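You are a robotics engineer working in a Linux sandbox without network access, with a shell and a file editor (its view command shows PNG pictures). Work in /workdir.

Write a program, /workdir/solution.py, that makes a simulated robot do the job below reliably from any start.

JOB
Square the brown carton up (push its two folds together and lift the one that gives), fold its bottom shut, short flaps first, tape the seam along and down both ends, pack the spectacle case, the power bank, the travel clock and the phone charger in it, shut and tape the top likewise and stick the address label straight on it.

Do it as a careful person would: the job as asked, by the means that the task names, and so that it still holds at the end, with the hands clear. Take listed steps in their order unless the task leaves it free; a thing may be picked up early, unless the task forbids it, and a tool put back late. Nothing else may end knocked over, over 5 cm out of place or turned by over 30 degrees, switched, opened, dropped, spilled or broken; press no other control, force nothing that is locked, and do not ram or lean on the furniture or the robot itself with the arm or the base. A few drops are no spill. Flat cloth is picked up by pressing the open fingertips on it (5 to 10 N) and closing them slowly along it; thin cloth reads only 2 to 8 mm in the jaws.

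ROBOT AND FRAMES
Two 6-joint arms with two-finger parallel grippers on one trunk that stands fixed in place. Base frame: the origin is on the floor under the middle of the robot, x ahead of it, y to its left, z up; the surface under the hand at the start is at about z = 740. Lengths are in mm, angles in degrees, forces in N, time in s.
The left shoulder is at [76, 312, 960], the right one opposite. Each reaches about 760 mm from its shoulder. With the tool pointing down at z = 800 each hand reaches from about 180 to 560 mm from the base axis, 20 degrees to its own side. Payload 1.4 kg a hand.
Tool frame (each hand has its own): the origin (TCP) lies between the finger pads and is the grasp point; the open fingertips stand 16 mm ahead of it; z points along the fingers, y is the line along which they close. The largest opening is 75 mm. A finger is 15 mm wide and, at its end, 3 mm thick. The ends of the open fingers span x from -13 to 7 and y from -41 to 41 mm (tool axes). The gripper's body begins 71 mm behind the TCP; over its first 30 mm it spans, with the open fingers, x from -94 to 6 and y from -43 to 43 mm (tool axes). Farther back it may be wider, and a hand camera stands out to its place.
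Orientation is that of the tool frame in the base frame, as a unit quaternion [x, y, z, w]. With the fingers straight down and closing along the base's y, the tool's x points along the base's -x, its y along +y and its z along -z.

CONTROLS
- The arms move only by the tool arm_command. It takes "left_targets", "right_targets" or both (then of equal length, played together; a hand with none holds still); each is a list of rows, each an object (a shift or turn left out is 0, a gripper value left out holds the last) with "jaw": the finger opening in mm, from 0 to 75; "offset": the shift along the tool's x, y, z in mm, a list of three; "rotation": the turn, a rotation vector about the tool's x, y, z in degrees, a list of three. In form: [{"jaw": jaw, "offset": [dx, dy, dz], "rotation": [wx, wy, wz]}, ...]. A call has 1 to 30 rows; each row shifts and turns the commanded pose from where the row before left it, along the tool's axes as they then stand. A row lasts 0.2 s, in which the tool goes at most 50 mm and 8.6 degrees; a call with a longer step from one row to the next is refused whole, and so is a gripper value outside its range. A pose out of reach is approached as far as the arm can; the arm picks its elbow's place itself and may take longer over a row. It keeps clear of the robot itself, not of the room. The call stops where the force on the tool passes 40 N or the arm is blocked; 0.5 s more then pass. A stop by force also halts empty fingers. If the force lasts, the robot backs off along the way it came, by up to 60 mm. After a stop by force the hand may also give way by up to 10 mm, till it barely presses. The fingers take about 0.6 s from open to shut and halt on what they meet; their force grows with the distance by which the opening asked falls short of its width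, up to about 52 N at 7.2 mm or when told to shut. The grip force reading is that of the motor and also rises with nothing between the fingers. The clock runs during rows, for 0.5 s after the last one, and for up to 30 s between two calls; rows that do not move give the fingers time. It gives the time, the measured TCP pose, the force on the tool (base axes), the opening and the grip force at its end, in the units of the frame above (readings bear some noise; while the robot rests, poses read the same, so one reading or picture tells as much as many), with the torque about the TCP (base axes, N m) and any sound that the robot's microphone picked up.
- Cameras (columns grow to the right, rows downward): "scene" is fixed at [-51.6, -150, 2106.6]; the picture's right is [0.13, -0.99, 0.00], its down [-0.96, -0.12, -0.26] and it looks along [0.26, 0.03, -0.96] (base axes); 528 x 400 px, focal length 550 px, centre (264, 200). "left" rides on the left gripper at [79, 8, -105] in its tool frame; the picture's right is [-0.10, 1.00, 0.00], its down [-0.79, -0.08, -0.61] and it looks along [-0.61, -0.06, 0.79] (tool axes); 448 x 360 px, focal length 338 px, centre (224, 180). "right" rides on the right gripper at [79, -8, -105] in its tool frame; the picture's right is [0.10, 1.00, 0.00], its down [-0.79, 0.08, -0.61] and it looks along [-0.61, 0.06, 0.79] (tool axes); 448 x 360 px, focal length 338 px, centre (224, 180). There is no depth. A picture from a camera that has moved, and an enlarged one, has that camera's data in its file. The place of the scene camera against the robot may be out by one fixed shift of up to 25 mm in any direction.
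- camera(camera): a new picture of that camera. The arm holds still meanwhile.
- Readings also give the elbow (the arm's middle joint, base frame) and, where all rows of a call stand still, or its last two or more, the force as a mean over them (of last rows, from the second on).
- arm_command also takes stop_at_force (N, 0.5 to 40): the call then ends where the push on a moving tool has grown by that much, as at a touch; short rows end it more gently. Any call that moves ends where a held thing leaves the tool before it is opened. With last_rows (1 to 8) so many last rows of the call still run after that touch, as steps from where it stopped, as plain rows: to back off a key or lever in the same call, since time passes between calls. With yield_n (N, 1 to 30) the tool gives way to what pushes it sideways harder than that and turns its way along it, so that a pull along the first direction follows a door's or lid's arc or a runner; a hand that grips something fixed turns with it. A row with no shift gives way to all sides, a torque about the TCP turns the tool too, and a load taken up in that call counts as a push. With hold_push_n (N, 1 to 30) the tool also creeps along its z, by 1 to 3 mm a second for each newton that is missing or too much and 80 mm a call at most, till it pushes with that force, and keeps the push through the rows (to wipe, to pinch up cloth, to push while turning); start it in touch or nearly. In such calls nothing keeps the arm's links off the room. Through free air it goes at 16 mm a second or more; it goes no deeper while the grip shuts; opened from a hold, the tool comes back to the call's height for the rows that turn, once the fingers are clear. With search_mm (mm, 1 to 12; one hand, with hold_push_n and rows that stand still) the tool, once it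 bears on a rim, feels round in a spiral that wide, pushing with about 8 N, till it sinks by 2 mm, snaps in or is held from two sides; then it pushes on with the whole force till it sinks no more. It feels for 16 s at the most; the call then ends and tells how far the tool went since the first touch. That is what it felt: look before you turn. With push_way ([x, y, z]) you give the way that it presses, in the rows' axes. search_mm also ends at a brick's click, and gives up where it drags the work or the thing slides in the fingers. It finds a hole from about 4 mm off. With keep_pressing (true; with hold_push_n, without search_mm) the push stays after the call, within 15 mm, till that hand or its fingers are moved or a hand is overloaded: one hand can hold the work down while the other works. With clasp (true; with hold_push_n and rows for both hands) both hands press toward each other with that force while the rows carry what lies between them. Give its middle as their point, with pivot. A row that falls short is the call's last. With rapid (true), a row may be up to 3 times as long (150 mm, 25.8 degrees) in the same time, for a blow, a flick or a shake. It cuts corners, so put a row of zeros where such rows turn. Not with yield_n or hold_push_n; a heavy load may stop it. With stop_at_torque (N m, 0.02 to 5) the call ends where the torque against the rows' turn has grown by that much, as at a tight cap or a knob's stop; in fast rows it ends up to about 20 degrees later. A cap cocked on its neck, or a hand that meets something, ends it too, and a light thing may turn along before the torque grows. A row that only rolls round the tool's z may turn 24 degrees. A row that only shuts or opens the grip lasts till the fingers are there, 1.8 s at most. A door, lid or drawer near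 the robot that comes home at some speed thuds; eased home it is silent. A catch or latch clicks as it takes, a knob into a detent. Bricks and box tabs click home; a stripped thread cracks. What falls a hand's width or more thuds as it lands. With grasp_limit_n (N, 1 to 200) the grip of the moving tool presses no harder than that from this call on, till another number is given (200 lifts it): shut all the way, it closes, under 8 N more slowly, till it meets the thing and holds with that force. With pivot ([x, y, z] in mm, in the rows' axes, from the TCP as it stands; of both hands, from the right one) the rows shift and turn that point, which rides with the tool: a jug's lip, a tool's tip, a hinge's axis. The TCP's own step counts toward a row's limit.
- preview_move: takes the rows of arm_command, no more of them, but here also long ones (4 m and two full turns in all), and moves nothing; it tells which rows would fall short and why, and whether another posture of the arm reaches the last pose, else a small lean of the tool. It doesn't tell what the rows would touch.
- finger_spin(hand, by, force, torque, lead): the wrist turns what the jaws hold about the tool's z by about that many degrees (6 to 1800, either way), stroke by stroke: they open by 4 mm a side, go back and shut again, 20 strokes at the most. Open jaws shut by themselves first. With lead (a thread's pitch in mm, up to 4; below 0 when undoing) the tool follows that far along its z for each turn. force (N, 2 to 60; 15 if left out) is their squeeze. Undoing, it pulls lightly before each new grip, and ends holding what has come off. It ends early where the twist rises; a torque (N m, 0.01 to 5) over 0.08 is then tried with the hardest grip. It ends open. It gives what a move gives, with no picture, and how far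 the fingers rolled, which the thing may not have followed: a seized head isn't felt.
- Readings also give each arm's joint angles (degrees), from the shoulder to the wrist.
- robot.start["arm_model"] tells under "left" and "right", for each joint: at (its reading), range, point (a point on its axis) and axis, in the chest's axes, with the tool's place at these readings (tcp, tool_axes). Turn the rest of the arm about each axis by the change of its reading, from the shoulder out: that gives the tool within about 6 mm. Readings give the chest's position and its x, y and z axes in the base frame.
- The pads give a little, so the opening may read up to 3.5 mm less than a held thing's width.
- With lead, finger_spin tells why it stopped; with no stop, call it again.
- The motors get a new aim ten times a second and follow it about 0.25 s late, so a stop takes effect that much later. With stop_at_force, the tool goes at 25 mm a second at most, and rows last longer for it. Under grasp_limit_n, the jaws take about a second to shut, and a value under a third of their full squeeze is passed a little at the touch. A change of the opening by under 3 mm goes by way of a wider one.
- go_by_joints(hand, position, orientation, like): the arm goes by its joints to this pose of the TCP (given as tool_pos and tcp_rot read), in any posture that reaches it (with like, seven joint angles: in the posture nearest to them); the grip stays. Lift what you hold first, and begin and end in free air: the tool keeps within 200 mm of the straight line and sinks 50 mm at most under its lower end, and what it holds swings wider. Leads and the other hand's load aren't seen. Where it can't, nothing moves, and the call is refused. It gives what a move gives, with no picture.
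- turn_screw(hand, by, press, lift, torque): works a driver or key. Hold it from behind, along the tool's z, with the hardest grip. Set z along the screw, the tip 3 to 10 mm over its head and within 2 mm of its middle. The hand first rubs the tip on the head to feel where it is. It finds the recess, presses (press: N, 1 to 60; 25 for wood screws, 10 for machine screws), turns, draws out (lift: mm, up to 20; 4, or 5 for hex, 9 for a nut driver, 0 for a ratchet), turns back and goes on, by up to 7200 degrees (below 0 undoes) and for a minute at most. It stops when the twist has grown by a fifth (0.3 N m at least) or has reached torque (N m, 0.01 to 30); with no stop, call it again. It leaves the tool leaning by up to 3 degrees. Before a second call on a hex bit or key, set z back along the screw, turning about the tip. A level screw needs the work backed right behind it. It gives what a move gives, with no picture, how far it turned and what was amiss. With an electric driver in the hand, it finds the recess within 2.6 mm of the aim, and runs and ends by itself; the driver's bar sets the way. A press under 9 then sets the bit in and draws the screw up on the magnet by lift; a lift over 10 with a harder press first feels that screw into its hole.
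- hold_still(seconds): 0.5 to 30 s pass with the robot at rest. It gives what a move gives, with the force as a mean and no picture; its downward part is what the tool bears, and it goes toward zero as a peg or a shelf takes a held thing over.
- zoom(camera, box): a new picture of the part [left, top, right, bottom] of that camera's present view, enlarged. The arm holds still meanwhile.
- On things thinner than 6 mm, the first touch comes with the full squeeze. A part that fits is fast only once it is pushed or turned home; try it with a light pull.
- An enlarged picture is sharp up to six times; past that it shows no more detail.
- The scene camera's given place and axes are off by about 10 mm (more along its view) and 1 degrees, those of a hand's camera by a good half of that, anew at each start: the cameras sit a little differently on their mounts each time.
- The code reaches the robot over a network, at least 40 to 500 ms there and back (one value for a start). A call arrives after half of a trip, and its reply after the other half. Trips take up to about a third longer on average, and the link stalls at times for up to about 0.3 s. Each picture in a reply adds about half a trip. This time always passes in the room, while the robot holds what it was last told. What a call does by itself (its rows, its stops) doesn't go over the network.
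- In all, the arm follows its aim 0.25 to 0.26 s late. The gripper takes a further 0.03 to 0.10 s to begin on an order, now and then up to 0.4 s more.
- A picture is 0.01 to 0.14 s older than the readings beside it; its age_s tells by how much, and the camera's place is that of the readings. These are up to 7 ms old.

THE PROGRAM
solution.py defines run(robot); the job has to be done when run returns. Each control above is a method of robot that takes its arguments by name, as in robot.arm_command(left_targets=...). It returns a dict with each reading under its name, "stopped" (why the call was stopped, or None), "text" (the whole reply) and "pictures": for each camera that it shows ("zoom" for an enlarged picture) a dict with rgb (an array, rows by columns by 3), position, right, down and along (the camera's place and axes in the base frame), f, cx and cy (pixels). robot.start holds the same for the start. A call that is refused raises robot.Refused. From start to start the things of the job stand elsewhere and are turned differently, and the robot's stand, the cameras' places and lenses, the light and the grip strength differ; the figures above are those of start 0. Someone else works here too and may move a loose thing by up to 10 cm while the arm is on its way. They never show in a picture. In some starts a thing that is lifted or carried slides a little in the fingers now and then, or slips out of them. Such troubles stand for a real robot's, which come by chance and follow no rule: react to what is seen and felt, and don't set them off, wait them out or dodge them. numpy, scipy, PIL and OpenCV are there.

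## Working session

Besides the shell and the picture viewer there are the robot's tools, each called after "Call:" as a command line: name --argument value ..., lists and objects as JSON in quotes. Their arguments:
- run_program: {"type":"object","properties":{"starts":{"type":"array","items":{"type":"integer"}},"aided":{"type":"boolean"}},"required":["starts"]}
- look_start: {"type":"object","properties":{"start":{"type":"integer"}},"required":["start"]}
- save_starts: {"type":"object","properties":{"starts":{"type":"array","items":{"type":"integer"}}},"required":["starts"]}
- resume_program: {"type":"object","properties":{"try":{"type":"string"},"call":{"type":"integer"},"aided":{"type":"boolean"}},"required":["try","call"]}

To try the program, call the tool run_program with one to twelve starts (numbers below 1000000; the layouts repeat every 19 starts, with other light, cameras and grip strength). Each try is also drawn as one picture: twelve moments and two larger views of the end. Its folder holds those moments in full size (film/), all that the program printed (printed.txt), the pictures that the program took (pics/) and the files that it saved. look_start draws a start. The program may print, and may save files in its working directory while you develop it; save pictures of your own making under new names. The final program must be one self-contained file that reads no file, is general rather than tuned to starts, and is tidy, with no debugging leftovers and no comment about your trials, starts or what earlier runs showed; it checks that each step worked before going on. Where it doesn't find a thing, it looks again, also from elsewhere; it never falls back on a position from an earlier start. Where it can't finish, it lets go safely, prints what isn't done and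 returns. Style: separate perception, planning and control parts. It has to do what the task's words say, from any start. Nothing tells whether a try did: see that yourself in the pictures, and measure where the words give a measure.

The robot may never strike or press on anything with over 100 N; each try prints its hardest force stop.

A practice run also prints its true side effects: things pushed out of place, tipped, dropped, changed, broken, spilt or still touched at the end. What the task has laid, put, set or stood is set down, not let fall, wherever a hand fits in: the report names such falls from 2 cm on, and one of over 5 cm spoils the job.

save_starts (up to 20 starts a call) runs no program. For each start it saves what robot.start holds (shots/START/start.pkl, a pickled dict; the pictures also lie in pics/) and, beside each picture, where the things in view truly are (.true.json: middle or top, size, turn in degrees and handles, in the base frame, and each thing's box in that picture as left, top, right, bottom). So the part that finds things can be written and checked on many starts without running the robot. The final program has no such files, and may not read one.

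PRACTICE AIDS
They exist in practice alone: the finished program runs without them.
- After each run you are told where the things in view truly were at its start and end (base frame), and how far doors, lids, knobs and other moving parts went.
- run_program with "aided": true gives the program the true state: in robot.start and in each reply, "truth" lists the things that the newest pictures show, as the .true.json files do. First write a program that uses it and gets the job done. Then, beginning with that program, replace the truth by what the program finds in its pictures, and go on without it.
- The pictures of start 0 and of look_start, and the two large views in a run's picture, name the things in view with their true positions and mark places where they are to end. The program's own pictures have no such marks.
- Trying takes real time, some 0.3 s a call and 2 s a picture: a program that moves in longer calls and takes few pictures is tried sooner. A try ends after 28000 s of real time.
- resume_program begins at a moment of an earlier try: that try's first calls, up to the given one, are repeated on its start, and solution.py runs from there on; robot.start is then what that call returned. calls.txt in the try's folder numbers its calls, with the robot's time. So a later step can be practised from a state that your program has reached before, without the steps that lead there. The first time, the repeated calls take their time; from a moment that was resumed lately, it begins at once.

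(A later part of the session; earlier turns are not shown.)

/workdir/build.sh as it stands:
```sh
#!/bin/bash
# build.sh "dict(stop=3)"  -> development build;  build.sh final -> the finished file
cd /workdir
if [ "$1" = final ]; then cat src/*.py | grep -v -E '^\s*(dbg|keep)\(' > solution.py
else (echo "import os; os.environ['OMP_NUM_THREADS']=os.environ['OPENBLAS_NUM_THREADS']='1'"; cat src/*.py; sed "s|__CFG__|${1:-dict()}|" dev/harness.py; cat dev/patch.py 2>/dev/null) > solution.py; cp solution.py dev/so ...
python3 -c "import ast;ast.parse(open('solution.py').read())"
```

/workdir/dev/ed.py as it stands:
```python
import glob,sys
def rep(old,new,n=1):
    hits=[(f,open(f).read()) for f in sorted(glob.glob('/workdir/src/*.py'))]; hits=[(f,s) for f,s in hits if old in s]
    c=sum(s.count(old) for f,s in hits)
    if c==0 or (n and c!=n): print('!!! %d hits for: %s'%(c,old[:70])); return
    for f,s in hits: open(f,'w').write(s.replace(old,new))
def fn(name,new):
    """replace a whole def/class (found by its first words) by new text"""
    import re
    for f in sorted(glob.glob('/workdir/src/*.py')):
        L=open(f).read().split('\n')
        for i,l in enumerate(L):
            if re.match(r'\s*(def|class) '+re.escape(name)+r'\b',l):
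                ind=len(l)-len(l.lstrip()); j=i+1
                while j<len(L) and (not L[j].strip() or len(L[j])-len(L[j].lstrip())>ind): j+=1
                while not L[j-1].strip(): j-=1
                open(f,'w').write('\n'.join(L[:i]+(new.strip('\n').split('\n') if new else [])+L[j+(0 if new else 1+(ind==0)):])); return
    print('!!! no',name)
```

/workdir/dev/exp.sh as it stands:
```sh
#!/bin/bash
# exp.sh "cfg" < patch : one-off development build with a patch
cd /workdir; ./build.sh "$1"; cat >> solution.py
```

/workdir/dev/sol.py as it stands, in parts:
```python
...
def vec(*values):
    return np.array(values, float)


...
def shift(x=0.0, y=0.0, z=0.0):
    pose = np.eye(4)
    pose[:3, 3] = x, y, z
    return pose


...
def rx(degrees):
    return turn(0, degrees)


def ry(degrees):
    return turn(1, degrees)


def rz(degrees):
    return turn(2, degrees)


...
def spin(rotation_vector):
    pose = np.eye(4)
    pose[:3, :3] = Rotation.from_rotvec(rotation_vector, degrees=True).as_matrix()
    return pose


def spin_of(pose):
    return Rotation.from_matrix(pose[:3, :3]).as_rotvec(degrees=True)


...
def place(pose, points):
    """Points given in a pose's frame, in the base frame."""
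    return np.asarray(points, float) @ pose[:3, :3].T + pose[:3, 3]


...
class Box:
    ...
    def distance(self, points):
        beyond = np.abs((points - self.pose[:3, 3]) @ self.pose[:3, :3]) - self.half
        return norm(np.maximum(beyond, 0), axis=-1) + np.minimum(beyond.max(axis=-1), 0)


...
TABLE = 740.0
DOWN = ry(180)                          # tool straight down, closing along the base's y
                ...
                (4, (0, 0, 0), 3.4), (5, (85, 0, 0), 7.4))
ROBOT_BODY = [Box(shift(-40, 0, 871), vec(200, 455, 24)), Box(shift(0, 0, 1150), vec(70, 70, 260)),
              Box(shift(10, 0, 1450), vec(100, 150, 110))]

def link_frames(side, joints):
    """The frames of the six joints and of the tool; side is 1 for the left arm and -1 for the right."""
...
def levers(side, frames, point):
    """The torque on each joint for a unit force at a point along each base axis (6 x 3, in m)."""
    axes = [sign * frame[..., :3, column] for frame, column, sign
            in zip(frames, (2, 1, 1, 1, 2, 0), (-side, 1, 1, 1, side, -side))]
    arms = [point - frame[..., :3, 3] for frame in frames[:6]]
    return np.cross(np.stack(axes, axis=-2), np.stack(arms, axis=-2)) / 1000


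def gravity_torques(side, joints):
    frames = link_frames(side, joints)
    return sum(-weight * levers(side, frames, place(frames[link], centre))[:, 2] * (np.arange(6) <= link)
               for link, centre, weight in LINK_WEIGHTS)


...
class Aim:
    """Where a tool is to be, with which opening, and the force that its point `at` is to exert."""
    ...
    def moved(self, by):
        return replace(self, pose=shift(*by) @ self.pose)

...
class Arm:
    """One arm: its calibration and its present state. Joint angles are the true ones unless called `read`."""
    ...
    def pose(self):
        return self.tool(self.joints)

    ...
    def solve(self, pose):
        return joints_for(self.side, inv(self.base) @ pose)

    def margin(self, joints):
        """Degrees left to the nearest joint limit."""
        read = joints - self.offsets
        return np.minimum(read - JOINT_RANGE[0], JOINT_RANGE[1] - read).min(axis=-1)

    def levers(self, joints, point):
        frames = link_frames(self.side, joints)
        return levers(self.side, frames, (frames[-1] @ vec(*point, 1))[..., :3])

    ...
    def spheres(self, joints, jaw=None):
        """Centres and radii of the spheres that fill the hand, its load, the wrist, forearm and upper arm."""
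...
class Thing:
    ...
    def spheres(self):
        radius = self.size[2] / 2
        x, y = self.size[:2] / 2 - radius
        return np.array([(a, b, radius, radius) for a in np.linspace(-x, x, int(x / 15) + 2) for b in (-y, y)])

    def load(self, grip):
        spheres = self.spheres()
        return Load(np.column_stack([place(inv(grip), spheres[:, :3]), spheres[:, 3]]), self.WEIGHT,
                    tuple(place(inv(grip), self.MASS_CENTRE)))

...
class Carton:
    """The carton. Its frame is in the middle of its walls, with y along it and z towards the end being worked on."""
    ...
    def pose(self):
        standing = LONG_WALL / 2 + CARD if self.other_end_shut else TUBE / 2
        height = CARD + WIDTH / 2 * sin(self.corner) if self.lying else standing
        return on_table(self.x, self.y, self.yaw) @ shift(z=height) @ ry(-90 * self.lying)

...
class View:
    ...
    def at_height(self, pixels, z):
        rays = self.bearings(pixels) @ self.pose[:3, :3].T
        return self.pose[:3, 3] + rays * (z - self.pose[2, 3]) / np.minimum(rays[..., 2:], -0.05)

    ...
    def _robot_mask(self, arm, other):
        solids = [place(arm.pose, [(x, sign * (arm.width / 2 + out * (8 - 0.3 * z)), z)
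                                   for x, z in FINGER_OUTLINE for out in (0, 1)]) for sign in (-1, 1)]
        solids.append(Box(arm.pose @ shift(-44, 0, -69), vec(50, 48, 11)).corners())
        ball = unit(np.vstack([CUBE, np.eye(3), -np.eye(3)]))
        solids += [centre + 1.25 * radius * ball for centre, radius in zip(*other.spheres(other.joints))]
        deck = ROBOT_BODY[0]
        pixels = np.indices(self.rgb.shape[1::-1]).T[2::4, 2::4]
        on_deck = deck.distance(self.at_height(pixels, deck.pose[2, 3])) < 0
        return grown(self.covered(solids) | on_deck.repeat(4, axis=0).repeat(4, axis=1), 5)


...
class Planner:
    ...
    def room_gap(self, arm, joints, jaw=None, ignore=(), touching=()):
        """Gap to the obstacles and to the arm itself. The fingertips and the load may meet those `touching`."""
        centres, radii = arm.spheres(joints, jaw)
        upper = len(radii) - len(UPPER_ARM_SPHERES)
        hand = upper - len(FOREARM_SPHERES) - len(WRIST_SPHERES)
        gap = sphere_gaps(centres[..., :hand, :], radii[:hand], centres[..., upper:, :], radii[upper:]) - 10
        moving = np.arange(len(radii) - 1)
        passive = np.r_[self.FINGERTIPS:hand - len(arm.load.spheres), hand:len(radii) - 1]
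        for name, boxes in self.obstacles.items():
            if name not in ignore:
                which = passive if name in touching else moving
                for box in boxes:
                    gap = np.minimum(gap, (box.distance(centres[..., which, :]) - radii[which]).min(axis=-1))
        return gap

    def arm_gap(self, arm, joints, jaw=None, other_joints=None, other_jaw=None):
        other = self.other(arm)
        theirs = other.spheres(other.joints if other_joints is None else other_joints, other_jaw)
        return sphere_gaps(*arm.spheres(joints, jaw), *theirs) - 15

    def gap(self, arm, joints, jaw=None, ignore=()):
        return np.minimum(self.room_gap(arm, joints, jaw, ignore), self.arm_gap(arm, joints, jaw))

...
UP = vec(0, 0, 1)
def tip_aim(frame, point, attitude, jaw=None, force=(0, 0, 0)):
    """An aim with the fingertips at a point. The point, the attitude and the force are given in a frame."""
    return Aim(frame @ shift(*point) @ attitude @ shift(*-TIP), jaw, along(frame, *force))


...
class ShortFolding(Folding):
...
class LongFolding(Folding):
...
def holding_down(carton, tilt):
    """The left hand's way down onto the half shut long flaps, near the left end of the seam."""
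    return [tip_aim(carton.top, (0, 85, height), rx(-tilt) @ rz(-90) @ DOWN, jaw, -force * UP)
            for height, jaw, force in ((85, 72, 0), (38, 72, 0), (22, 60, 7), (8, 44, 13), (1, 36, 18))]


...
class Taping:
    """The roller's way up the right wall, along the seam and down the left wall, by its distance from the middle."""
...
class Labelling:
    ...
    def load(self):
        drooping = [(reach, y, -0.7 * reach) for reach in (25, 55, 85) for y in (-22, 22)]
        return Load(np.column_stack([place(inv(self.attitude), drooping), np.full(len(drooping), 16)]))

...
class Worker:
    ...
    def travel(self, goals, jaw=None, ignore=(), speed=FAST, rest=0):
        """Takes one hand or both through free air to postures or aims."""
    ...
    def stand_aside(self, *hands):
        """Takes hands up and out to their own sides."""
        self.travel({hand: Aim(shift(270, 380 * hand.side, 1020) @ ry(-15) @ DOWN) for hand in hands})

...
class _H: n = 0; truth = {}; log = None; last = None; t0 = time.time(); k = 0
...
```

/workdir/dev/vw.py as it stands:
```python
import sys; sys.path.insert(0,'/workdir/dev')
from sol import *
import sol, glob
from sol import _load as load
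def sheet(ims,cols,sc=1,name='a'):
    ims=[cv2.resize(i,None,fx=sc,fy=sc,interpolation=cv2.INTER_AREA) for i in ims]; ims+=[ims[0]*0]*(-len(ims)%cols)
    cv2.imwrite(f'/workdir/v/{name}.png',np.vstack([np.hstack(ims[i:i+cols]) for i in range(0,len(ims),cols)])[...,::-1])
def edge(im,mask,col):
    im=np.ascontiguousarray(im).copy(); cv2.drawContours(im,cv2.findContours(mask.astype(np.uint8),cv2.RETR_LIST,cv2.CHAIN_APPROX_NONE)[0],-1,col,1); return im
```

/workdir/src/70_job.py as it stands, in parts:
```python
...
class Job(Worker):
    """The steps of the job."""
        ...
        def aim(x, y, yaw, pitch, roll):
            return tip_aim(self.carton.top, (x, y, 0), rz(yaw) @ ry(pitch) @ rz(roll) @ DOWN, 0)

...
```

Call:
run_program --starts '[9,0]' --aided true

```text
start 9: the program ran to its end; ended at 145 s after 88 calls; force stops 0; side effects: lost carton is still touched; lost carton right is still touched; lost carton back is still touched; picture: runs/058_start9/film.png
truly, at the start (base frame, mm): spectacle case middle [219.0, 194.0, 757.0], turned 149.0 degrees; brown carton inside top [295.0, -145.0, 818.0], turned -90.0 degrees; power bank middle [363.0, 45.0, 751.0], turned 102.0 degrees; travel clock middle [380.0, 220.0, 753.0], turned 115.0 degrees; phone charger middle [497.0, 243.0, 754.0], turned 21.0 degrees; address label middle [510.0, 120.0, 815.0], turned -90.0 degrees; brown carton left bottom flap middle [255.0, -110.0, 748.0], turned to 0.0 degrees (shut 90.0, open 0.0); brown carton left wall middle [340.0, -110.0, 748.0], turned to 2.0 degrees (shut 90.0, open 0.0); brown carton front bottom flap middle [251.0, -145.0, 742.0], turned to 0.0 degrees (shut 90.0, open 0.0); brown carton left top flap middle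 [425.0, -110.0, 748.0], turned to 0.0 degrees (shut 90.0, open 0.0); brown carton back wall middle [340.0, -295.0, 751.0], turned to 178.0 degrees (shut 90.0, open 0.0); brown carton back bottom flap middle [251.0, -295.0, 751.0], turned to 0.0 degrees (shut 90.0, open 0.0); brown carton front top flap middle [429.0, -145.0, 742.0], turned to 0.0 degrees (shut 90.0, open 0.0); brown carton back top flap middle [429.0, -295.0, 751.0], turned to 0.0 degrees (shut 90.0, open 0.0); carton leaflet middle [569.0, -210.0, 883.0], turned -90.0 degrees; label feeder middle [536.0, 120.0, 777.0], turned -90.0 degrees
truly, at the end (base frame, mm): brown carton middle [341.0, -128.0, 742.0], turned -90.0 degrees; spectacle case middle [219.0, 194.0, 757.0], turned 149.0 degrees; brown carton inside top [297.0, -128.0, 819.0], turned -90.0 degrees; travel clock middle [380.0, 220.0, 753.0], turned 115.0 degrees; phone charger middle [497.0, 243.0, 754.0], turned 21.0 degrees; address label middle [510.0, 120.0, 815.0], turned -90.0 degrees; brown carton left wall middle [341.0, -93.0, 749.0], turned to 2.9 degrees (shut 90.0, open 0.0); brown carton right wall middle [342.0, -313.0, 746.0], turned to 2.9 degrees (shut 90.0, open 0.0); brown carton left bottom flap middle [256.0, -93.0, 749.0], turned to 0.0 degrees (shut 90.0, open 0.0); brown carton right bottom flap middle [257.0, -313.0, 746.0], turned to -0.0 degrees (shut 90.0, open 0.0); brown carton back wall middle [342.0, -278.0, 753.0], turned to 177.1 degrees (shut 90.0, open 0.0); brown carton left top flap middle [426.0, -93.0, 749.0], turned to 0.0 degrees (shut 90.0, open 0.0); brown carton front bottom flap middle [252.0, -128.0, 742.0], turned to 0.0 degrees (shut 90.0, open 0.0); brown carton back bottom flap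 middle [253.0, -278.0, 753.0], turned to 0.0 degrees (shut 90.0, open 0.0); brown carton back top flap middle [430.0, -278.0, 753.0], turned to 0.0 degrees (shut 90.0, open 0.0); red tape gun middle [378.0, -543.0, 769.0], turned 5.0 degrees
truly, parts that move: brown carton left bottom flap turns from 90 (shut) to 0 (open) degrees: 0 at the start, 0 to 0 on the way, 0 at the end; brown carton left wall turns from 90 (shut) to 0 (open) degrees: 2 at the start, 2 to 2.9 on the way, 2.9 at the end; brown carton front bottom flap turns from 90 (shut) to 0 (open) degrees: 0 at the start, 0 to 0 on the way, 0 at the end; brown carton left top flap turns from 90 (shut) to 0 (open) degrees: 0 at the start, 0 to 0 on the way, 0 at the end; brown carton back wall turns from 90 (shut) to 0 (open) degrees: 178 at the start, 177.1 to 178 on the way, 177.1 at the end; brown carton back bottom flap turns from 90 (shut) to 0 (open) degrees: 0 at the start, 0 to 0 on the way, 0 at the end; brown carton front top flap turns from 90 (shut) to 0 (open) degrees: 0 at the start, 0 to 0 on the way, 0 at the end; brown carton back top flap turns from 90 (shut) to 0 (open) degrees: 0 at the start, 0 to 0 on the way, 0 at the end
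1@42 2@58 3@72 FAIL 3 squaring the carton up 88 Setback('an arm fell short of its way')
real 137 cpu 9

start 0: the program ran to its end; ended at 168 s after 95 calls; force stops 0; side effects: none; picture: runs/058_start0/film.png
truly, at the start (base frame, mm): spectacle case middle [346.0, 208.0, 757.0], turned -148.0 degrees; brown carton inside top [226.0, -117.0, 818.0], turned -85.0 degrees; power bank middle [306.0, 68.0, 751.0], turned -61.0 degrees; travel clock middle [428.0, 79.0, 753.0], turned 6.0 degrees; phone charger middle [523.0, 230.0, 754.0], turned -112.0 degrees; address label middle [530.0, 94.0, 815.0], turned -96.0 degrees; brown carton left wall middle [267.0, -78.0, 748.0], turned to 2.0 degrees (shut 90.0, open 0.0); brown carton back wall middle [283.0, -262.0, 751.0], turned to 178.0 degrees (shut 90.0, open 0.0); brown carton front top flap middle [359.0, -105.0, 742.0], turned to 0.0 degrees (shut 90.0, open 0.0); brown carton left top flap middle [352.0, -70.0, 748.0], turned to 0.0 degrees (shut 90.0, open 0.0); brown carton back top flap middle [372.0, -254.0, 751.0], turned to 0.0 degrees (shut 90.0, open 0.0); brown carton left bottom flap middle [183.0, -85.0, 748.0], turned to 0.0 degrees (shut 90.0, open 0.0); brown carton front bottom flap middle [182.0, -120.0, 742.0], turned to 0.0 degrees (shut 90.0, open 0.0); brown carton back bottom flap middle [195.0, -270.0, 751.0], turned to 0.0 degrees (shut 90.0, open 0.0); carton leaflet middle [569.0, -210.0, 883.0], turned -90.0 degrees; label feeder middle [556.0, 91.0, 777.0], turned -96.0 degrees
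truly, at the end (base frame, mm): brown carton middle [270.0, -113.0, 742.0], turned -85.0 degrees; spectacle case middle [346.0, 208.0, 757.0], turned -148.0 degrees; brown carton inside top [226.0, -117.0, 818.0], turned -85.0 degrees; power bank middle [384.0, 318.0, 751.0], turned -135.0 degrees; travel clock middle [250.0, 183.0, 753.0], turned -62.0 degrees; phone charger middle [523.0, 230.0, 754.0], turned -112.0 degrees; address label middle [530.0, 94.0, 815.0], turned -96.0 degrees; brown carton left wall middle [267.0, -78.0, 748.0], turned to 2.0 degrees (shut 90.0, open 0.0); brown carton right wall middle [286.0, -297.0, 744.0], turned to 2.0 degrees (shut 90.0, open 0.0); brown carton left top flap middle [352.0, -70.0, 748.0], turned to 0.0 degrees (shut 90.0, open 0.0); brown carton back wall middle [283.0, -262.0, 751.0], turned to 178.0 degrees (shut 90.0, open 0.0); brown carton left bottom flap middle [183.0, -85.0, 748.0], turned to 0.0 degrees (shut 90.0, open 0.0); brown carton back top flap middle [372.0, -254.0, 751.0], turned to 0.0 degrees (shut 90.0, open 0.0); brown carton front top flap middle [359.0, -105.0, 742.0], turned to 0.0 degrees (shut 90.0, open 0.0); brown carton front bottom flap middle [182.0, -120.0, 742.0], turned to 0.0 degrees (shut 90.0, open 0.0); brown carton back bottom flap middle [195.0, -270.0, 751.0], turned to 0.0 degrees (shut 90.0, open 0.0)
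truly, parts that move: brown carton left wall turns from 90 (shut) to 0 (open) degrees: 2 at the start, 2 to 2 on the way, 2 at the end; brown carton back wall turns from 90 (shut) to 0 (open) degrees: 178 at the start, 178 to 178 on the way, 178 at the end; brown carton front top flap turns from 90 (shut) to 0 (open) degrees: 0 at the start, 0 to 0 on the way, 0 at the end; brown carton left top flap turns from 90 (shut) to 0 (open) degrees: 0 at the start, 0 to 0 on the way, 0 at the end; brown carton back top flap turns from 90 (shut) to 0 (open) degrees: 0 at the start, 0 to 0 on the way, 0 at the end; brown carton left bottom flap turns from 90 (shut) to 0 (open) degrees: 0 at the start, 0 to 0 on the way, 0 at the end; brown carton front bottom flap turns from 90 (shut) to 0 (open) degrees: 0 at the start, 0 to 0 on the way, 0 at the end; brown carton back bottom flap turns from 90 (shut) to 0 (open) degrees: 0 at the start, 0 to 0 on the way, 0 at the end
1@42 2@58 3@89 FAIL 3 squaring the carton up 95 Setback('an arm fell short of its way')
real 163 cpu 15
```

```bash
cd /workdir && for s in 9 0; do echo == $s; sed -n '/STEP 3/,$p' runs/058_start$s/log.txt | cut -c1-420 | head -40; done; cat /tmp/d1.txt
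```

```text
== 9
# 72 STEP 3 squaring the carton up
73 arm l[239,-58,1024] w75 r[203,-390,1018] w75 bw:178 carton 340,-145,742 y-90 t0 
# 75 carton 1.0 342,-219/0.2 c2.0 f[0 0 0 0] err [ 1.4  1.1 -0.3] | bw:178 carton 340,-145,742 y-90 t0
# 75 squaring {x=-10.4 left_tilt=35.1 left_late_tilt=54.8 left_lean=-4.4 right_tilt=30.1 right_lean=-17.0} 9.2 r2s44:robot=6 r1s12:ape gun=5
76 arm l[334,-11,794] w0 r[320,-433,792] w0 bw:178 carton 340,-145,742 y-90 t0 
77 arm l[334,-11,762] w0 r[321,-433,760] w0 bw:178 carton 340,-145,742 y-90 t0 
78 arm l[330,-8,751] w0 r[320,-434,752] w0 bw:178 carton 340,-145,742 y-90 t0 
# 78 levels [  -5.   201.6    1.5   -3.5 -200.1    3.8]
79 arm r[319,-426,759] w0 bw:178 carton 340,-145,742 y-90 t0 
80 arm r[325,-431,759] w0 bw:178 carton 340,-145,742 y-90 t0 
81 arm r[324,-433,761] w0 bw:178 carton 340,-145,742 y-90 t0 
82 arm r[325,-434,760] w0 bw:178 carton 340,-145,742 y-90 t0 
83 arm r[324,-423,760] w0 bw:178 carton 340,-145,742 y-90 t0 
84 arm r[324,-421,760] w0 bw:178 carton 340,-145,742 y-90 t0 
85 arm r[323,-425,760] w0 bw:178 carton 340,-145,742 y-90 t0 
86 arm r[324,-423,760] w0 bw:178 carton 340,-145,742 y-90 t0 
87 arm r[329,-401,760] w0 bw:178 carton 342,-128,742 y-90 t0 
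# 87 contact [  -5.2  201.9    1.2    5.3 -170.    11.9]
88 arm l[330,-12,754] w0 r[324,-396,763] w0 bw:177 carton 341,-128,742 y-90 t0 lw:3 rw:3 !! right hand out of reach, approached as far as the arm can: row 6 (row 6: the arm would meet the robot's body; short by 5.0 mm and 1.0 degrees)
# 88 Traceback (most recent call last):
  File "solution.py", line 2137, in run
    try: job.attempt(step) if CFG.get('retry') else step()
                                                    ~~~~^^
  File "solution.py", line 1807, in square_up
    move(both(angle, force), rest=2 * (force > 10))
    ~~~~^^^^^^^^^^^^^^^^^^^^^^^^^^^^^^^^^^^^^^^^^^^
  File "solution.py", line 1439, in move
    self.play({hand: track[1:] for hand, track in tracks.items()}, rest)
    ~~~~~~~~~^^^^^^^^^^^^^^^^^^^^^^^^^^^^^^^^^^^^^^^^^^^^^^^^^^^^^^^^^^^
  File "solution.py", line 1424, in play
    raise Setback(reply['stopped'] or 'an arm fell short of its way')
<run_path>.Setback: an arm fell short of its way

== 0
# 89 STEP 3 squaring the carton up
90 arm l[187,-45,1030] w75 r[195,-341,974] w75 bw:178 carton 270,-113,742 y-85 t0 
# 92 carton 0.9 278,-190/5.9 c2.0 f[0 0 0 0] err [ 0.3 -2.4 -0.3] | bw:178 carton 270,-113,742 y-85 t0
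# 92 squaring {x=11.9 left_tilt=33.6 left_late_tilt=53.6 left_lean=3.9 right_tilt=33.4 right_lean=-8.0} 3.1 
93 arm l[187,-45,1030] w0 r[194,-341,974] w0 bw:178 carton 270,-113,742 y-85 t0 
94 arm l[268,13,799] w0 r[314,-395,802] w0 bw:178 carton 270,-113,742 y-85 t0 
95 arm l[266,14,776] w0 r[313,-394,769] w0 bw:178 carton 270,-113,742 y-85 t0 !! left hand out of reach, approached as far as the arm can: row 2 (row 2: the arm would meet the robot's body; short by 11.0 mm and 0.0 degrees)
# 95 Traceback (most recent call last):
  File "solution.py", line 2137, in run
    try: job.attempt(step) if CFG.get('retry') else step()
                                                    ~~~~^^
  File "solution.py", line 1787, in square_up
    move({left: way.left(12, 12), right: way.right(16, 12)}, BRISK)
    ~~~~^^^^^^^^^^^^^^^^^^^^^^^^^^^^^^^^^^^^^^^^^^^^^^^^^^^^^^^^^^^
  File "solution.py", line 1439, in move
    self.play({hand: track[1:] for hand, track in tracks.items()}, rest)
    ~~~~~~~~~^^^^^^^^^^^^^^^^^^^^^^^^^^^^^^^^^^^^^^^^^^^^^^^^^^^^^^^^^^^
  File "solution.py", line 1424, in play
    raise Setback(reply['stopped'] or 'an arm fell short of its way')
<run_path>.Setback: an arm fell short of its way

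== 9 flat 340,-145/0 st 396 cpu 46 9r-arm-6 9r-lim-178 19r-arm-4
    3:squaring {x=-1.8 left_tilt=32.7 left_late_tilt=51.9 left_lean=-8.7 right_tilt=29.7 right_lean=-20.4} 9.5 r2s44:robot=6 r1s12:ape gun=5
    4:tumble {first=-49.3 sweep=64.1 left_tilt=55.4 right_tilt=51.1 rise=-5.1} 6.7 
    6:fold {x=-31.3 left_lean=2.6 right_lean=-13.9 left_tilt=10.9 right_tilt=7.1} 10.6  pen5.7
    9:pinning {x=-52.1 y=22.1 yaw=-59.4 pitch=-28.4 roll=11.0} 8.0  pen7.7
    12:packing spectacle case {tilt=-6.4 roll=11.6 offset=1.9} 28.5 r3s10:carton=-4
    13:packing power bank {tilt=-10.7 roll=8.2 offset=-12.2} 37.7 r1s11:carton=-9 r3s4:le case=-9
    14:packing travel clock {tilt=2.4 roll=7.6 offset=3.1} 59.9 r0J4=86 r2s11:carton=-11 r3s4:le case=-9
    15:packing phone charger {tilt=-13.9 roll=11.0 offset=1.4} 30.8 r0J4=84 r3s11:carton=-4
    16:fold {x=-36.8 left_lean=-10.1 right_lean=-11.3 left_tilt=10.3 right_tilt=5.9} 9.3  pen5.6
    19:pinning {x=-58.1 y=41.7 yaw=-59.3 pitch=-17.6 roll=16.1} 11.0  pen8.5
    20:label 1 {pitch=25.1 skew=13.7 roll=0.6 y=-7.8} 6.5 l12J6=-115
== 0 flat 271,-113/5 st 396 cpu 48 3l-body-16 9r-arm-4 19r-arm-6
    2:shift plan travel clock [20.1 20.5 15.1  6.8]
    3:squaring {x=20.8 left_tilt=37.3 left_late_tilt=52.8 left_lean=-1.5 right_tilt=28.4 right_lean=-9.7} 28.2 r2s44:robot=6 r1s17:ape gun=-3
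    4:tumble {first=-39.8 sweep=59.1 left_tilt=48.1 right_tilt=49.5 rise=-6.7} 17.5 r7J4=86
    6:fold {x=-20.8 left_lean=-2.3 right_lean=-3.6 left_tilt=8.9 right_tilt=12.3} 7.0  pen5.3
    9:pinning {x=-57.5 y=31.6 yaw=-57.3 pitch=-26.5 roll=9.9} 7.2  pen6.9
    12:packing spectacle case {tilt=-6.8 roll=11.7 offset=3.1} 28.5 r2s10:carton=-4
    13:packing power bank {tilt=-11.1 roll=8.2 offset=-12.8} 37.6 r3s11:carton=-9 r3s4:le case=-9
    14:packing travel clock {tilt=12.6 roll=2.9 offset=11.0} 75.5 r0J4=86 r2s11:carton=-17 r3s4:le case=-9
    15:packing phone charger {tilt=-13.1 roll=10.7 offset=-0.1} 31.0 r0J4=84 r2s11:carton=-5
    16:fold {x=-33.5 left_lean=-11.4 right_lean=2.1 left_tilt=9.3 right_tilt=4.7} 9.6  pen5.8
    19:pinning {x=-52.2 y=20.7 yaw=-62.0 pitch=-21.1 roll=25.8} 11.7  pen10.5
    20:label 1 {pitch=25.0 skew=13.6 roll=0.3 y=-8.6} 6.5 l12J6=-114
```

```bash
cd /workdir && dev/exp.sh "dict()" <<'EOF'

def run(robot):
    import re
    _H.log = open('log.txt', 'w'); job = Job(robot); P = job.planner; rng = np.random.default_rng(int(robot.start['left_tool_pos'][0]*10)); out = []
    def rows(h, qs):
        p = link_frames(h.side, np.vstack([h.read, qs]))[-1]
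        return [dict(offset=s[:3, 3].tolist(), rotation=spin_of(s).tolist()) for s in inv(p[:-1]) @ p[1:]]
    job.travel({h: Aim(shift(380, 400 * h.side, 1000) @ ry(-15) @ DOWN) for h in job.hands}, 0, rest=3)
    for h in job.hands: h.read = h.command
    ign = set(P.obstacles) - {'robot'}; t0 = time.time()
    while time.time() - t0 < 200:
        h = job.hands[rng.integers(2)]
        R = rx(rng.uniform(-60, 60)) @ ry(rng.uniform(-55, 25)) @ rz(rng.choice([0, 0, -90, 90]) + rng.normal() * 25) @ DOWN
        xs = np.arange(420, 120, -2.0); y = h.side * rng.uniform(-60, 330); z = rng.uniform(740, 880)
        q = h.solve(np.array([shift(x, y, z) @ R for x in xs])); g = P.room_gap(h, q, 0, ign)
        k = np.argmax(g < 32)
        if k == 0 or k + 26 > len(q) or h.margin(q[k:k + 26]).min() < 3: continue
        lead = np.linspace(h.read, q[k], 5)[1:-1]
        if P.gap(h, np.linspace(h.read, q[k], 20), 0, ign).min() < 28 or P.arm_gap(h, q[k:k + 26], 0).min() < 40: continue
        qs = np.vstack([lead, q[k:k + 26]])
        r = robot.preview_move(**{h.name + '_targets': rows(h, qs)})
        out.append((h.side, qs, r['text']))
    pickle.dump(out, open('prev.pkl', 'wb')); print(len(out)); print(out[0][2][:600])
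EOF
```

```text
(no output)
```

Call:
run_program --starts '[9]' --aided true

```text
start 9: the program ran to its end; ended at 132 s after 656 calls; force stops 0; side effects: none; picture: runs/059_start9/film.png
truly, at the start (base frame, mm): spectacle case middle [219.0, 194.0, 757.0], turned 149.0 degrees; brown carton inside top [295.0, -145.0, 818.0], turned -90.0 degrees; power bank middle [363.0, 45.0, 751.0], turned 102.0 degrees; travel clock middle [380.0, 220.0, 753.0], turned 115.0 degrees; phone charger middle [497.0, 243.0, 754.0], turned 21.0 degrees; address label middle [510.0, 120.0, 815.0], turned -90.0 degrees; brown carton left bottom flap middle [255.0, -110.0, 748.0], turned to 0.0 degrees (shut 90.0, open 0.0); brown carton left wall middle [340.0, -110.0, 748.0], turned to 2.0 degrees (shut 90.0, open 0.0); brown carton front bottom flap middle [251.0, -145.0, 742.0], turned to 0.0 degrees (shut 90.0, open 0.0); brown carton left top flap middle [425.0, -110.0, 748.0], turned to 0.0 degrees (shut 90.0, open 0.0); brown carton back wall middle [340.0, -295.0, 751.0], turned to 178.0 degrees (shut 90.0, open 0.0); brown carton back bottom flap middle [251.0, -295.0, 751.0], turned to 0.0 degrees (shut 90.0, open 0.0); brown carton front top flap middle [429.0, -145.0, 742.0], turned to 0.0 degrees (shut 90.0, open 0.0); brown carton back top flap middle [429.0, -295.0, 751.0], turned to 0.0 degrees (shut 90.0, open 0.0); carton leaflet middle [569.0, -210.0, 883.0], turned -90.0 degrees; label feeder middle [536.0, 120.0, 777.0], turned -90.0 degrees
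truly, at the end (base frame, mm): spectacle case middle [219.0, 194.0, 757.0], turned 149.0 degrees; brown carton inside top [295.0, -145.0, 818.0], turned -90.0 degrees; power bank middle [363.0, 45.0, 751.0], turned 102.0 degrees; travel clock middle [380.0, 220.0, 753.0], turned 115.0 degrees; phone charger middle [497.0, 243.0, 754.0], turned 21.0 degrees; address label middle [510.0, 120.0, 815.0], turned -90.0 degrees; red tape gun middle [378.0, -543.0, 769.0], turned 5.0 degrees; brown carton back wall middle [340.0, -295.0, 751.0], turned to 178.0 degrees (shut 90.0, open 0.0); brown carton back top flap middle [429.0, -295.0, 751.0], turned to 0.0 degrees (shut 90.0, open 0.0); brown carton back bottom flap middle [251.0, -295.0, 751.0], turned to 0.0 degrees (shut 90.0, open 0.0); carton leaflet middle [569.0, -210.0, 883.0], turned -90.0 degrees; brown carton front top flap middle [429.0, -145.0, 742.0], turned to 0.0 degrees (shut 90.0, open 0.0); brown carton front bottom flap middle [251.0, -145.0, 742.0], turned to 0.0 degrees (shut 90.0, open 0.0); brown carton left top flap middle [425.0, -110.0, 748.0], turned to 0.0 degrees (shut 90.0, open 0.0); brown carton left wall middle [340.0, -110.0, 748.0], turned to 2.0 degrees (shut 90.0, open 0.0); label feeder middle [536.0, 120.0, 777.0], turned -90.0 degrees
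truly, parts that move: brown carton left bottom flap turns from 90 (shut) to 0 (open) degrees: 0 at the start, 0 to 0 on the way, 0 at the end; brown carton left wall turns from 90 (shut) to 0 (open) degrees: 2 at the start, 2 to 2 on the way, 2 at the end; brown carton front bottom flap turns from 90 (shut) to 0 (open) degrees: 0 at the start, 0 to 0 on the way, 0 at the end; brown carton left top flap turns from 90 (shut) to 0 (open) degrees: 0 at the start, 0 to 0 on the way, 0 at the end; brown carton back wall turns from 90 (shut) to 0 (open) degrees: 178 at the start, 178 to 178 on the way, 178 at the end; brown carton back bottom flap turns from 90 (shut) to 0 (open) degrees: 0 at the start, 0 to 0 on the way, 0 at the end; brown carton front top flap turns from 90 (shut) to 0 (open) degrees: 0 at the start, 0 to 0 on the way, 0 at the end; brown carton back top flap turns from 90 (shut) to 0 (open) degrees: 0 at the start, 0 to 0 on the way, 0 at the end
653
every row is in reach
```

```bash
cd /workdir && cat > dev/prev.py <<'EOF'
import sys; sys.path.insert(0,'/workdir/dev')
from vw import *
import re, collections
D=pickle.load(open('/workdir/runs/059_start9/prev.pkl','rb'))
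print([t[:330] for _,_,t in D if 'short' in t][:2])
A={1:Arm('l',1),-1:Arm('r',-1)}
res=collections.defaultdict(list); data=[]
for side,qs,t in D:
    m=re.search(r'row (\d+): ([^;]*); short by ([\d.]+)',t)
    k=int(m.group(1))-1 if m else len(qs)-1
    if m and 'body' not in m.group(2): print(m.group(0)); continue
    c,r=A[side].spheres(qs[k],0); g=(ROBOT_BODY[0].distance(c)-r)[:-1]
    res[g.argmin(),bool(m)].append(g.min()); data.append((side,qs[k],bool(m),k))
for k,v in sorted(res.items()): print(k,len(v),np.percentile(v,(0,10,50,90,100)))
pickle.dump(data,open('/tmp/prev.pkl','wb'))
EOF
python3 dev/prev.py
```

```text
["right hand would fall short: row 19, 20, 21, 22, 23, 24, 25, 26, 27, 28, 29 (row 19: the arm would meet the robot's body; short by 5.0 mm and 0.0 degrees; no clear posture reaches the last pose from here)", "left hand would fall short: row 19, 20, 21, 22, 23, 24, 25, 26, 27, 28, 29 (row 19: the arm would meet the robot's body; short by 3.0 mm and 0.0 degrees; no clear posture reaches the last pose from here; it does with the tool turned by [4.0, 23.0, 19.0] degrees about the base axes)"]
(np.int64(0), False) 1 [25.2 25.2 25.2 25.2 25.2]
(np.int64(0), True) 8 [-2.1 -1.8  0.1  0.8  0.9]
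(np.int64(1), False) 6 [ 0.8  1.9  9.3 26.2 27.6]
(np.int64(1), True) 8 [-6.8 -1.7  1.   4.7  5.5]
(np.int64(2), False) 1 [-14.7 -14.7 -14.7 -14.7 -14.7]
(np.int64(2), True) 3 [-1.1 -0.4  2.2  5.6  6.5]
(np.int64(4), True) 3 [-9.8 -7.5  1.9  3.4  3.7]
(np.int64(5), False) 2 [-12.2 -11.   -6.3  -1.6  -0.4]
(np.int64(5), True) 5 [-9.3 -8.  -6.   6.7 13.5]
(np.int64(6), False) 1 [-8.3 -8.3 -8.3 -8.3 -8.3]
(np.int64(8), False) 1 [1.4 1.4 1.4 1.4 1.4]
(np.int64(8), True) 1 [-7.8 -7.8 -7.8 -7.8 -7.8]
(np.int64(9), False) 2 [0.6 1.1 3.  4.8 5.3]
(np.int64(9), True) 2 [-11.6 -10.4  -5.4  -0.5   0.8]
(np.int64(12), False) 1 [-9.6 -9.6 -9.6 -9.6 -9.6]
(np.int64(12), True) 1 [-10.1 -10.1 -10.1 -10.1 -10.1]
(np.int64(13), False) 3 [-7.  -6.1 -2.7 -0.7 -0.2]
(np.int64(14), False) 8 [-19.8 -19.2 -17.5  -3.1  17.9]
(np.int64(14), True) 21 [-19.3 -17.1  -7.    2.4  11.4]
(np.int64(16), False) 5 [-18.8 -18.7 -17.9  -5.3  -0.6]
(np.int64(16), True) 11 [-19.1 -13.5  -9.3   2.6   3.1]
(np.int64(17), False) 2 [-17.2 -16.8 -15.  -13.2 -12.7]
(np.int64(17), True) 4 [-16.5 -11.9  -0.5   2.1   2.9]
(np.int64(19), False) 3 [-17.6 -17.1 -15.2 -11.5 -10.6]
(np.int64(19), True) 5 [-1.8 -1.2  1.9 29.1 31.3]
(np.int64(20), False) 13 [-19.8 -18.9  -8.   17.   29.4]
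(np.int64(20), True) 23 [-19.1 -15.9  -2.9   3.   14.2]
(np.int64(22), False) 10 [-18.3 -15.2  -9.5   3.7  18. ]
(np.int64(22), True) 13 [-10.4  -9.3   0.1  16.1  31.7]
(np.int64(23), False) 1 [5.2 5.2 5.2 5.2 5.2]
(np.int64(23), True) 2 [-3.5  0.  14.  28.  31.5]
(np.int64(24), False) 4 [-4.2 -2.9  0.8  5.2  6.7]
(np.int64(24), True) 2 [-2.1 -1.1  2.6  6.3  7.2]
(np.int64(25), False) 19 [-19.2 -17.5  -3.9   4.6   8.2]
(np.int64(25), True) 43 [-19.6 -17.4  -1.6  22.8  31.8]
(np.int64(27), False) 1 [14.7 14.7 14.7 14.7 14.7]
(np.int64(28), False) 193 [-19.9 -19.4 -16.7  11.8  29.9]
(np.int64(28), True) 187 [-20.  -11.   -0.3  18.9  31.5]
(np.int64(30), True) 1 [2.3 2.3 2.3 2.3 2.3]
(np.int64(37), False) 21 [-16.9 -13.3  -7.5  -3.    1.9]
(np.int64(37), True) 12 [-11.7  -9.7  -0.2   5.1   6.9]
```

```bash
cd /workdir && cat > /tmp/p2.py <<'EOF'
import sys; sys.path.insert(0,'/workdir/dev')
from vw import *
data=pickle.load(open('/tmp/prev.pkl','rb')); A={1:Arm('l',1),-1:Arm('r',-1)}
im=np.full((900,1300,3),255,np.uint8)
for side,q,hit,k in data:
    c,r=A[side].spheres(q,0); g=(ROBOT_BODY[0].distance(c)-r)[:-1]; i=g.argmin()
    if i not in (28,): continue
    p=c[i]
    col=(220,0,0) if hit else (0,130,0)
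    if hit and k<=3: col=(0,0,255)
    cv2.putText(im,'%.0f'%p[0],(int(350+2.1*p[1]*side),int(880-(p[2]-740)*3.4)),0,.38,col,1)
for y in range(-100,500,100): cv2.putText(im,'y%d'%y,(int(350+2.1*y),895),0,.5,(0,0,0),1)
for z in range(750,1000,25): cv2.putText(im,'%d'%z,(0,int(880-(z-740)*3.4)),0,.5,(0,0,0),1)
sheet([im],1)
EOF
python3 /tmp/p2.py
```

```text
(no output)
```

View /workdir/v/a.png

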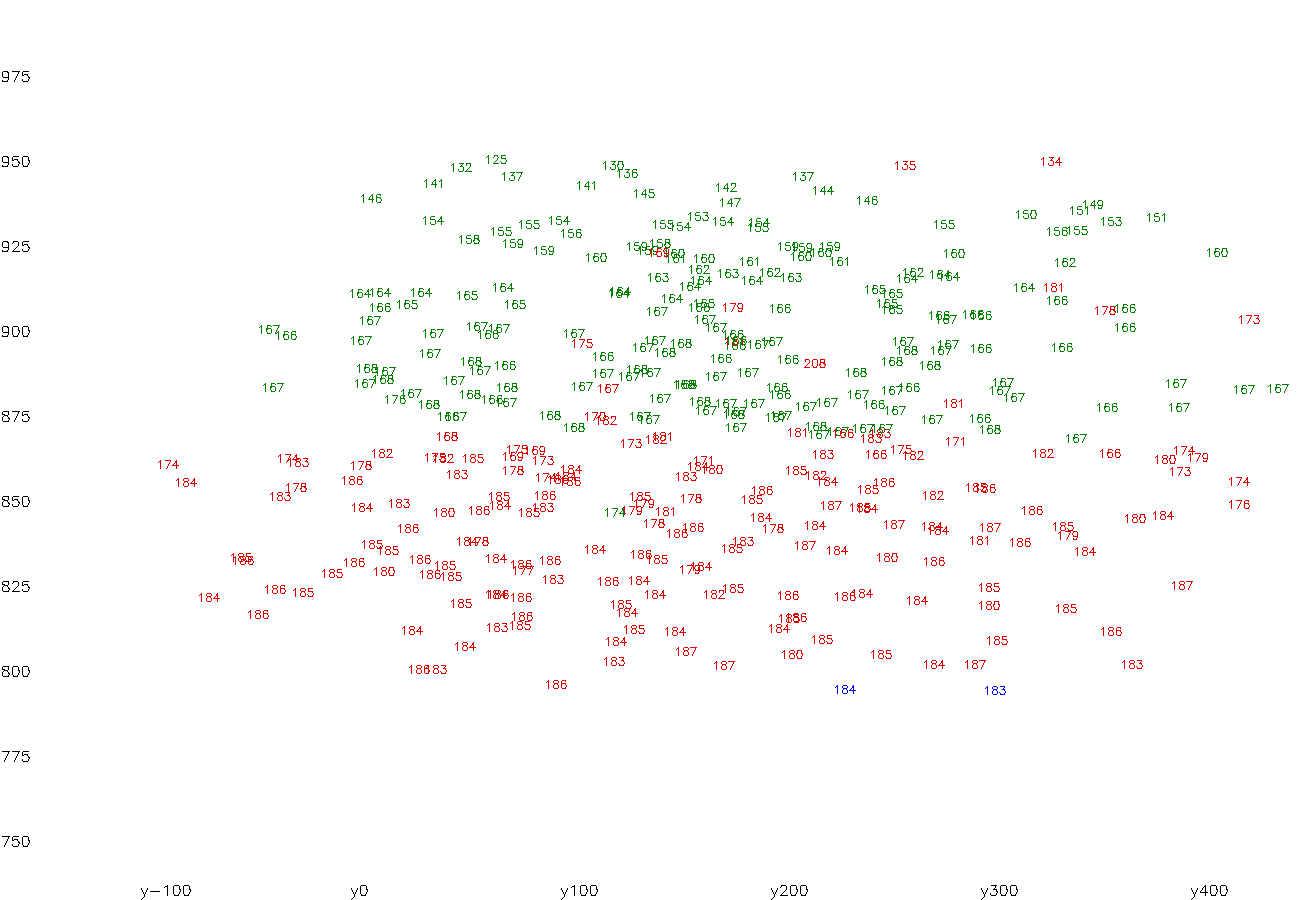

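```bash
cd /workdir && cat > /tmp/p3.py <<'EOF'
import sys; sys.path.insert(0,'/workdir/dev')
from vw import *
import collections
data=pickle.load(open('/tmp/prev.pkl','rb')); A={1:Arm('l',1),-1:Arm('r',-1)}
S=[(A[s].spheres(q,0),h,k,s) for s,q,h,k in data]
def gaps(top,bot,extra=()):
    B=[Box(shift(-40,0,(top+bot)/2),vec(200,455,(top-bot)/2)),*extra]
    o=[]
    for (c,r),h,k,s in S:
        g=np.min([b.distance(c)-r for b in B],0)[:-7]; o.append((g.min(),g.argmin(),h,k,*c[g.argmin()]))
    return np.array(o)
for top in (835,840,845,850):
  for bot in (0,700,740,760,780,800):
    o=gaps(top,bot); hit=(o[:,2]>0)&(o[:,3]>3)
    print(top,bot,'%.2f'%(np.mean(np.minimum(np.abs(o[hit,0]+2),10))), '%.2f'%np.mean(np.clip(-o[o[:,2]==0,0]-2,0,10)),end=' | ')
  print()
o=gaps(845,740)
res=collections.defaultdict(list)
for r in o: res[int(r[1]),int(r[2])].append(r[0])
for k,v in sorted(res.items()):
    if k[1] or min(v)<-3: print(k,len(v),np.percentile(v,(0,10,50,90,100)))
print(o[(o[:,2]>0)&(o[:,0]>7)])
EOF
python3 /tmp/p3.py
```

```text
835 0 4.89 0.13 | 835 700 4.89 0.13 | 835 740 4.89 0.13 | 835 760 4.89 0.12 | 835 780 4.82 0.04 | 835 800 4.83 0.02 | 
840 0 4.11 0.14 | 840 700 4.11 0.14 | 840 740 4.11 0.14 | 840 760 4.11 0.13 | 840 780 4.04 0.05 | 840 800 4.04 0.03 | 
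845 0 3.41 0.15 | 845 700 3.41 0.15 | 845 740 3.41 0.15 | 845 760 3.41 0.13 | 845 780 3.34 0.06 | 845 800 3.33 0.04 | 
850 0 3.04 0.21 | 850 700 3.04 0.21 | 850 740 3.04 0.21 | 850 760 3.04 0.19 | 850 780 2.97 0.12 | 850 800 2.95 0.10 | 
(0, 1) 21 [-2.2 -1.1  1.3 10.3 15.6]
(1, 1) 19 [-3.3 -1.4  1.5 14.1 49.4]
(2, 1) 1 [0.1 0.1 0.1 0.1 0.1]
(4, 1) 4 [-3.7 -2.4  0.9  1.4  1.4]
(12, 1) 4 [4.8 5.2 6.7 8.7 9.4]
(13, 1) 3 [ 5.6  6.   7.9 12.4 13.5]
(14, 1) 28 [-15.1  -4.6   1.6   6.    8.3]
(16, 1) 18 [-8.3 -6.3  0.6  5.8  6.5]
(17, 1) 4 [-1.  -0.7  2.4 20.  26.5]
(20, 1) 22 [-6.5 -5.6 -2.3  0.4 54.9]
(22, 1) 20 [-6.8 -5.4 -0.   7.  72.5]
(25, 1) 12 [-2.1 -1.9  0.2  4.3  8.5]
(28, 0) 164 [-31.5   2.9  18.   52.8  70.6]
(28, 1) 194 [-40.9  -6.4  -1.3   1.4   8.1]
(37, 1) 5 [ 6.8  7.2  8.3 11.9 13.1]
[[  13.8    1.     1.    22.   163.5 -156.1  863.5]
 [  11.2    1.     1.    24.   162.3 -102.1  861. ]
 [  13.5   13.     1.    28.   184.9   73.2  864.3]
 [   7.9   22.     1.    23.   167.5 -218.5  868.8]
 [  13.1   37.     1.    28.   192.8   92.1  890.5]
 [  49.4    1.     1.    26.   214.2  187.9  850. ]
 [   8.3   37.     1.    18.   207.4 -137.4  864.7]
 [   9.4   12.     1.    27.   180.9 -348.8  862.7]
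 [   7.2   12.     1.    24.   185.1  219.5  846.4]
 [   8.5   25.     1.    23.   206.5   13.4  821. ]
 [   8.1   28.     1.    20.   183.1  246.7  870.1]
 [  14.2    1.     1.    22.   158.2  130.   864.2]
 [  10.2   37.     1.    27.   191.3  371.5  888. ]
 [   8.8    1.     1.    18.   165.8  245.9  857.5]
 [   8.3   14.     1.    18.   177.1  232.9  863.7]
 [  26.5   17.     1.    25.   193.6  221.4  872.7]
 [  12.8    1.     1.    18.   166.8 -274.1  861.5]
 [  72.5   22.     1.    26.   211.2 -265.6  918.4]
 [  10.6    0.     1.    18.   166.1 -163.4  859.4]
 [  54.9   20.     1.    24.   182.3  244.1  913.4]
 [   7.9   13.     1.    23.   185.5  -45.8  849.5]
 [   7.3   28.     1.    21.   181.4  208.1  870.6]
 [  10.3    0.     1.    19.   164.9  -58.6  859.5]
 [  15.6    0.     1.    26.   165.6  291.9  864.8]
 [  14.1    1.     1.    20.   163.9 -206.7  863.7]
 [   7.8   37.     1.    23.   208.1 -183.1  861.3]]
```

```bash
cd /workdir && cat > /tmp/e.py <<'EOF'
import sys; sys.path.insert(0,'/workdir/dev')
from ed import *
rep("""ROBOT_BODY = [Box(shift(-40, 0, 871), vec(200, 455, 24)), Box(shift(0, 0, 1150), vec(70, 70, 260)),
              Box(shift(10, 0, 1450), vec(100, 150, 110))]""",
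"""DECK = Box(shift(-40, 0, 819), vec(200, 455, 36))
ROBOT_BODY = [DECK, Box(shift(0, 0, 1130), vec(70, 70, 280)), Box(shift(10, 0, 1450), vec(100, 150, 110)),
              *[Box(shift(60, y, 905), vec(55, 55, 55)) for y in (300, -300)]]""")
rep("""        deck = ROBOT_BODY[0]
""","")
rep("on_deck = deck.distance(self.at_height(pixels, deck.pose[2, 3])) < 0","on_deck = DECK.distance(self.at_height(pixels, DECK.pose[2, 3] + DECK.half[2])) < 1")
rep("levers(side, frames, place(frames[link], centre))[:, 2] * (np.arange(6) <= link)","levers(side, frames, frames[link][..., :3, :] @ vec(*centre, 1))[..., 2]\n               * (np.arange(6) <= link)")
rep("""               * (np.arange(6) <= link)
               for link""","""               * (np.arange(6) <= link) for link""")
rep("""        moving = np.arange(len(radii) - 1)
        passive = np.r_[self.FINGERTIPS:hand - len(arm.load.spheres), hand:len(radii) - 1]
""","""        moving = np.arange(upper + 4)
        passive = np.r_[self.FINGERTIPS:hand - len(arm.load.spheres), hand:upper + 4]
""")
EOF
python3 /tmp/e.py; dev/exp.sh "dict()" <<'EOF'

def run(robot):
    _H.log = open('log.txt', 'w'); job = Job(robot); P = job.planner; rng = np.random.default_rng(1); out = []; L, R = job.hands
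    def rows(h, qs):
        p = link_frames(h.side, np.vstack([h.command, qs]))[-1]
        return [dict(offset=s[:3, 3].tolist(), rotation=spin_of(s).tolist()) for s in inv(p[:-1]) @ p[1:]]
    P.obstacles['things'] = [Box(shift(600, 0, TABLE), vec(600, 1500, 80)), Box(shift(830, -250, TABLE), vec(300, 350, 300))]
    c = Carton(400, -130, 0, 90, (90,) * 4, False); way = Taping(c, Taping.GRIP)
    pin = tip_aim(c.top, (-58, 30, 0), rz(-58) @ ry(-28) @ rz(12) @ DOWN, 0)
    lf = LongFolding(c, **{k: v[0] for k, v in LongFolding.SETTINGS.items()}); sf = ShortFolding(c, **{k: v[0] for k, v in ShortFolding.SETTINGS.items()})
    for name, a, b, d, T_ in (('pin', pin.moved(45 * UP), way.aim(way.EDGE + 20), -UP, 120), ('long', lf.aim(1, 90).moved((0, 40, 0)), lf.aim(-1, 90), vec(0, -1, 0), 25),
                          ('short', sf.aim(1, 100).moved((0, 30, 0)), sf.aim(-1, 100), vec(0, -1, 0), 25), ('hold', holding_down(c, 42)[-1].moved((0, 30, 0)), way.aim(25), vec(-.3, -1, 0), 30)):
        job.stand_aside(L); job.stand_aside(R); job.travel({R: b}, 0, rest=1); job.travel({L: a}, 0, rest=2); t0 = time.time()
        while time.time() - t0 < T_:
            pa = shift(*rng.normal(size=3) * 22) @ a.pose @ spin(rng.normal(size=3) * (10, 10, 20)); pb = shift(*rng.normal(size=3) * 15) @ b.pose @ spin(rng.normal(size=3) * 6)
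            q = L.solve(np.array([shift(*d * s) @ pa for s in np.arange(-60, 200, 2.0)])); qr = R.solve(pb); g = P.arm_gap(L, q, 0, qr, 0); k = np.argmax(g < 22)
            if k == 0 or k + 28 > len(q) or L.margin(q[k:k + 28]).min() < 3 or R.margin(qr) < 3: continue
            if P.arm_gap(L, np.linspace(L.command, q[k], 12), 0, np.linspace(R.command, qr, 12), 0).min() < 18: continue
            ql = np.vstack([(L.command + q[k]) / 2, q[k:k + 28]]); qq = np.vstack([(R.command + qr) / 2] + [qr] * 28)
            r = robot.preview_move(left_targets=rows(L, ql), right_targets=rows(R, qq)); out.append((name, ql, qq, r['text']))
    pickle.dump(out, open('prev.pkl', 'wb')); print(len(out)); print(out[0][3][:600])
EOF
```

```text
(no output)
```

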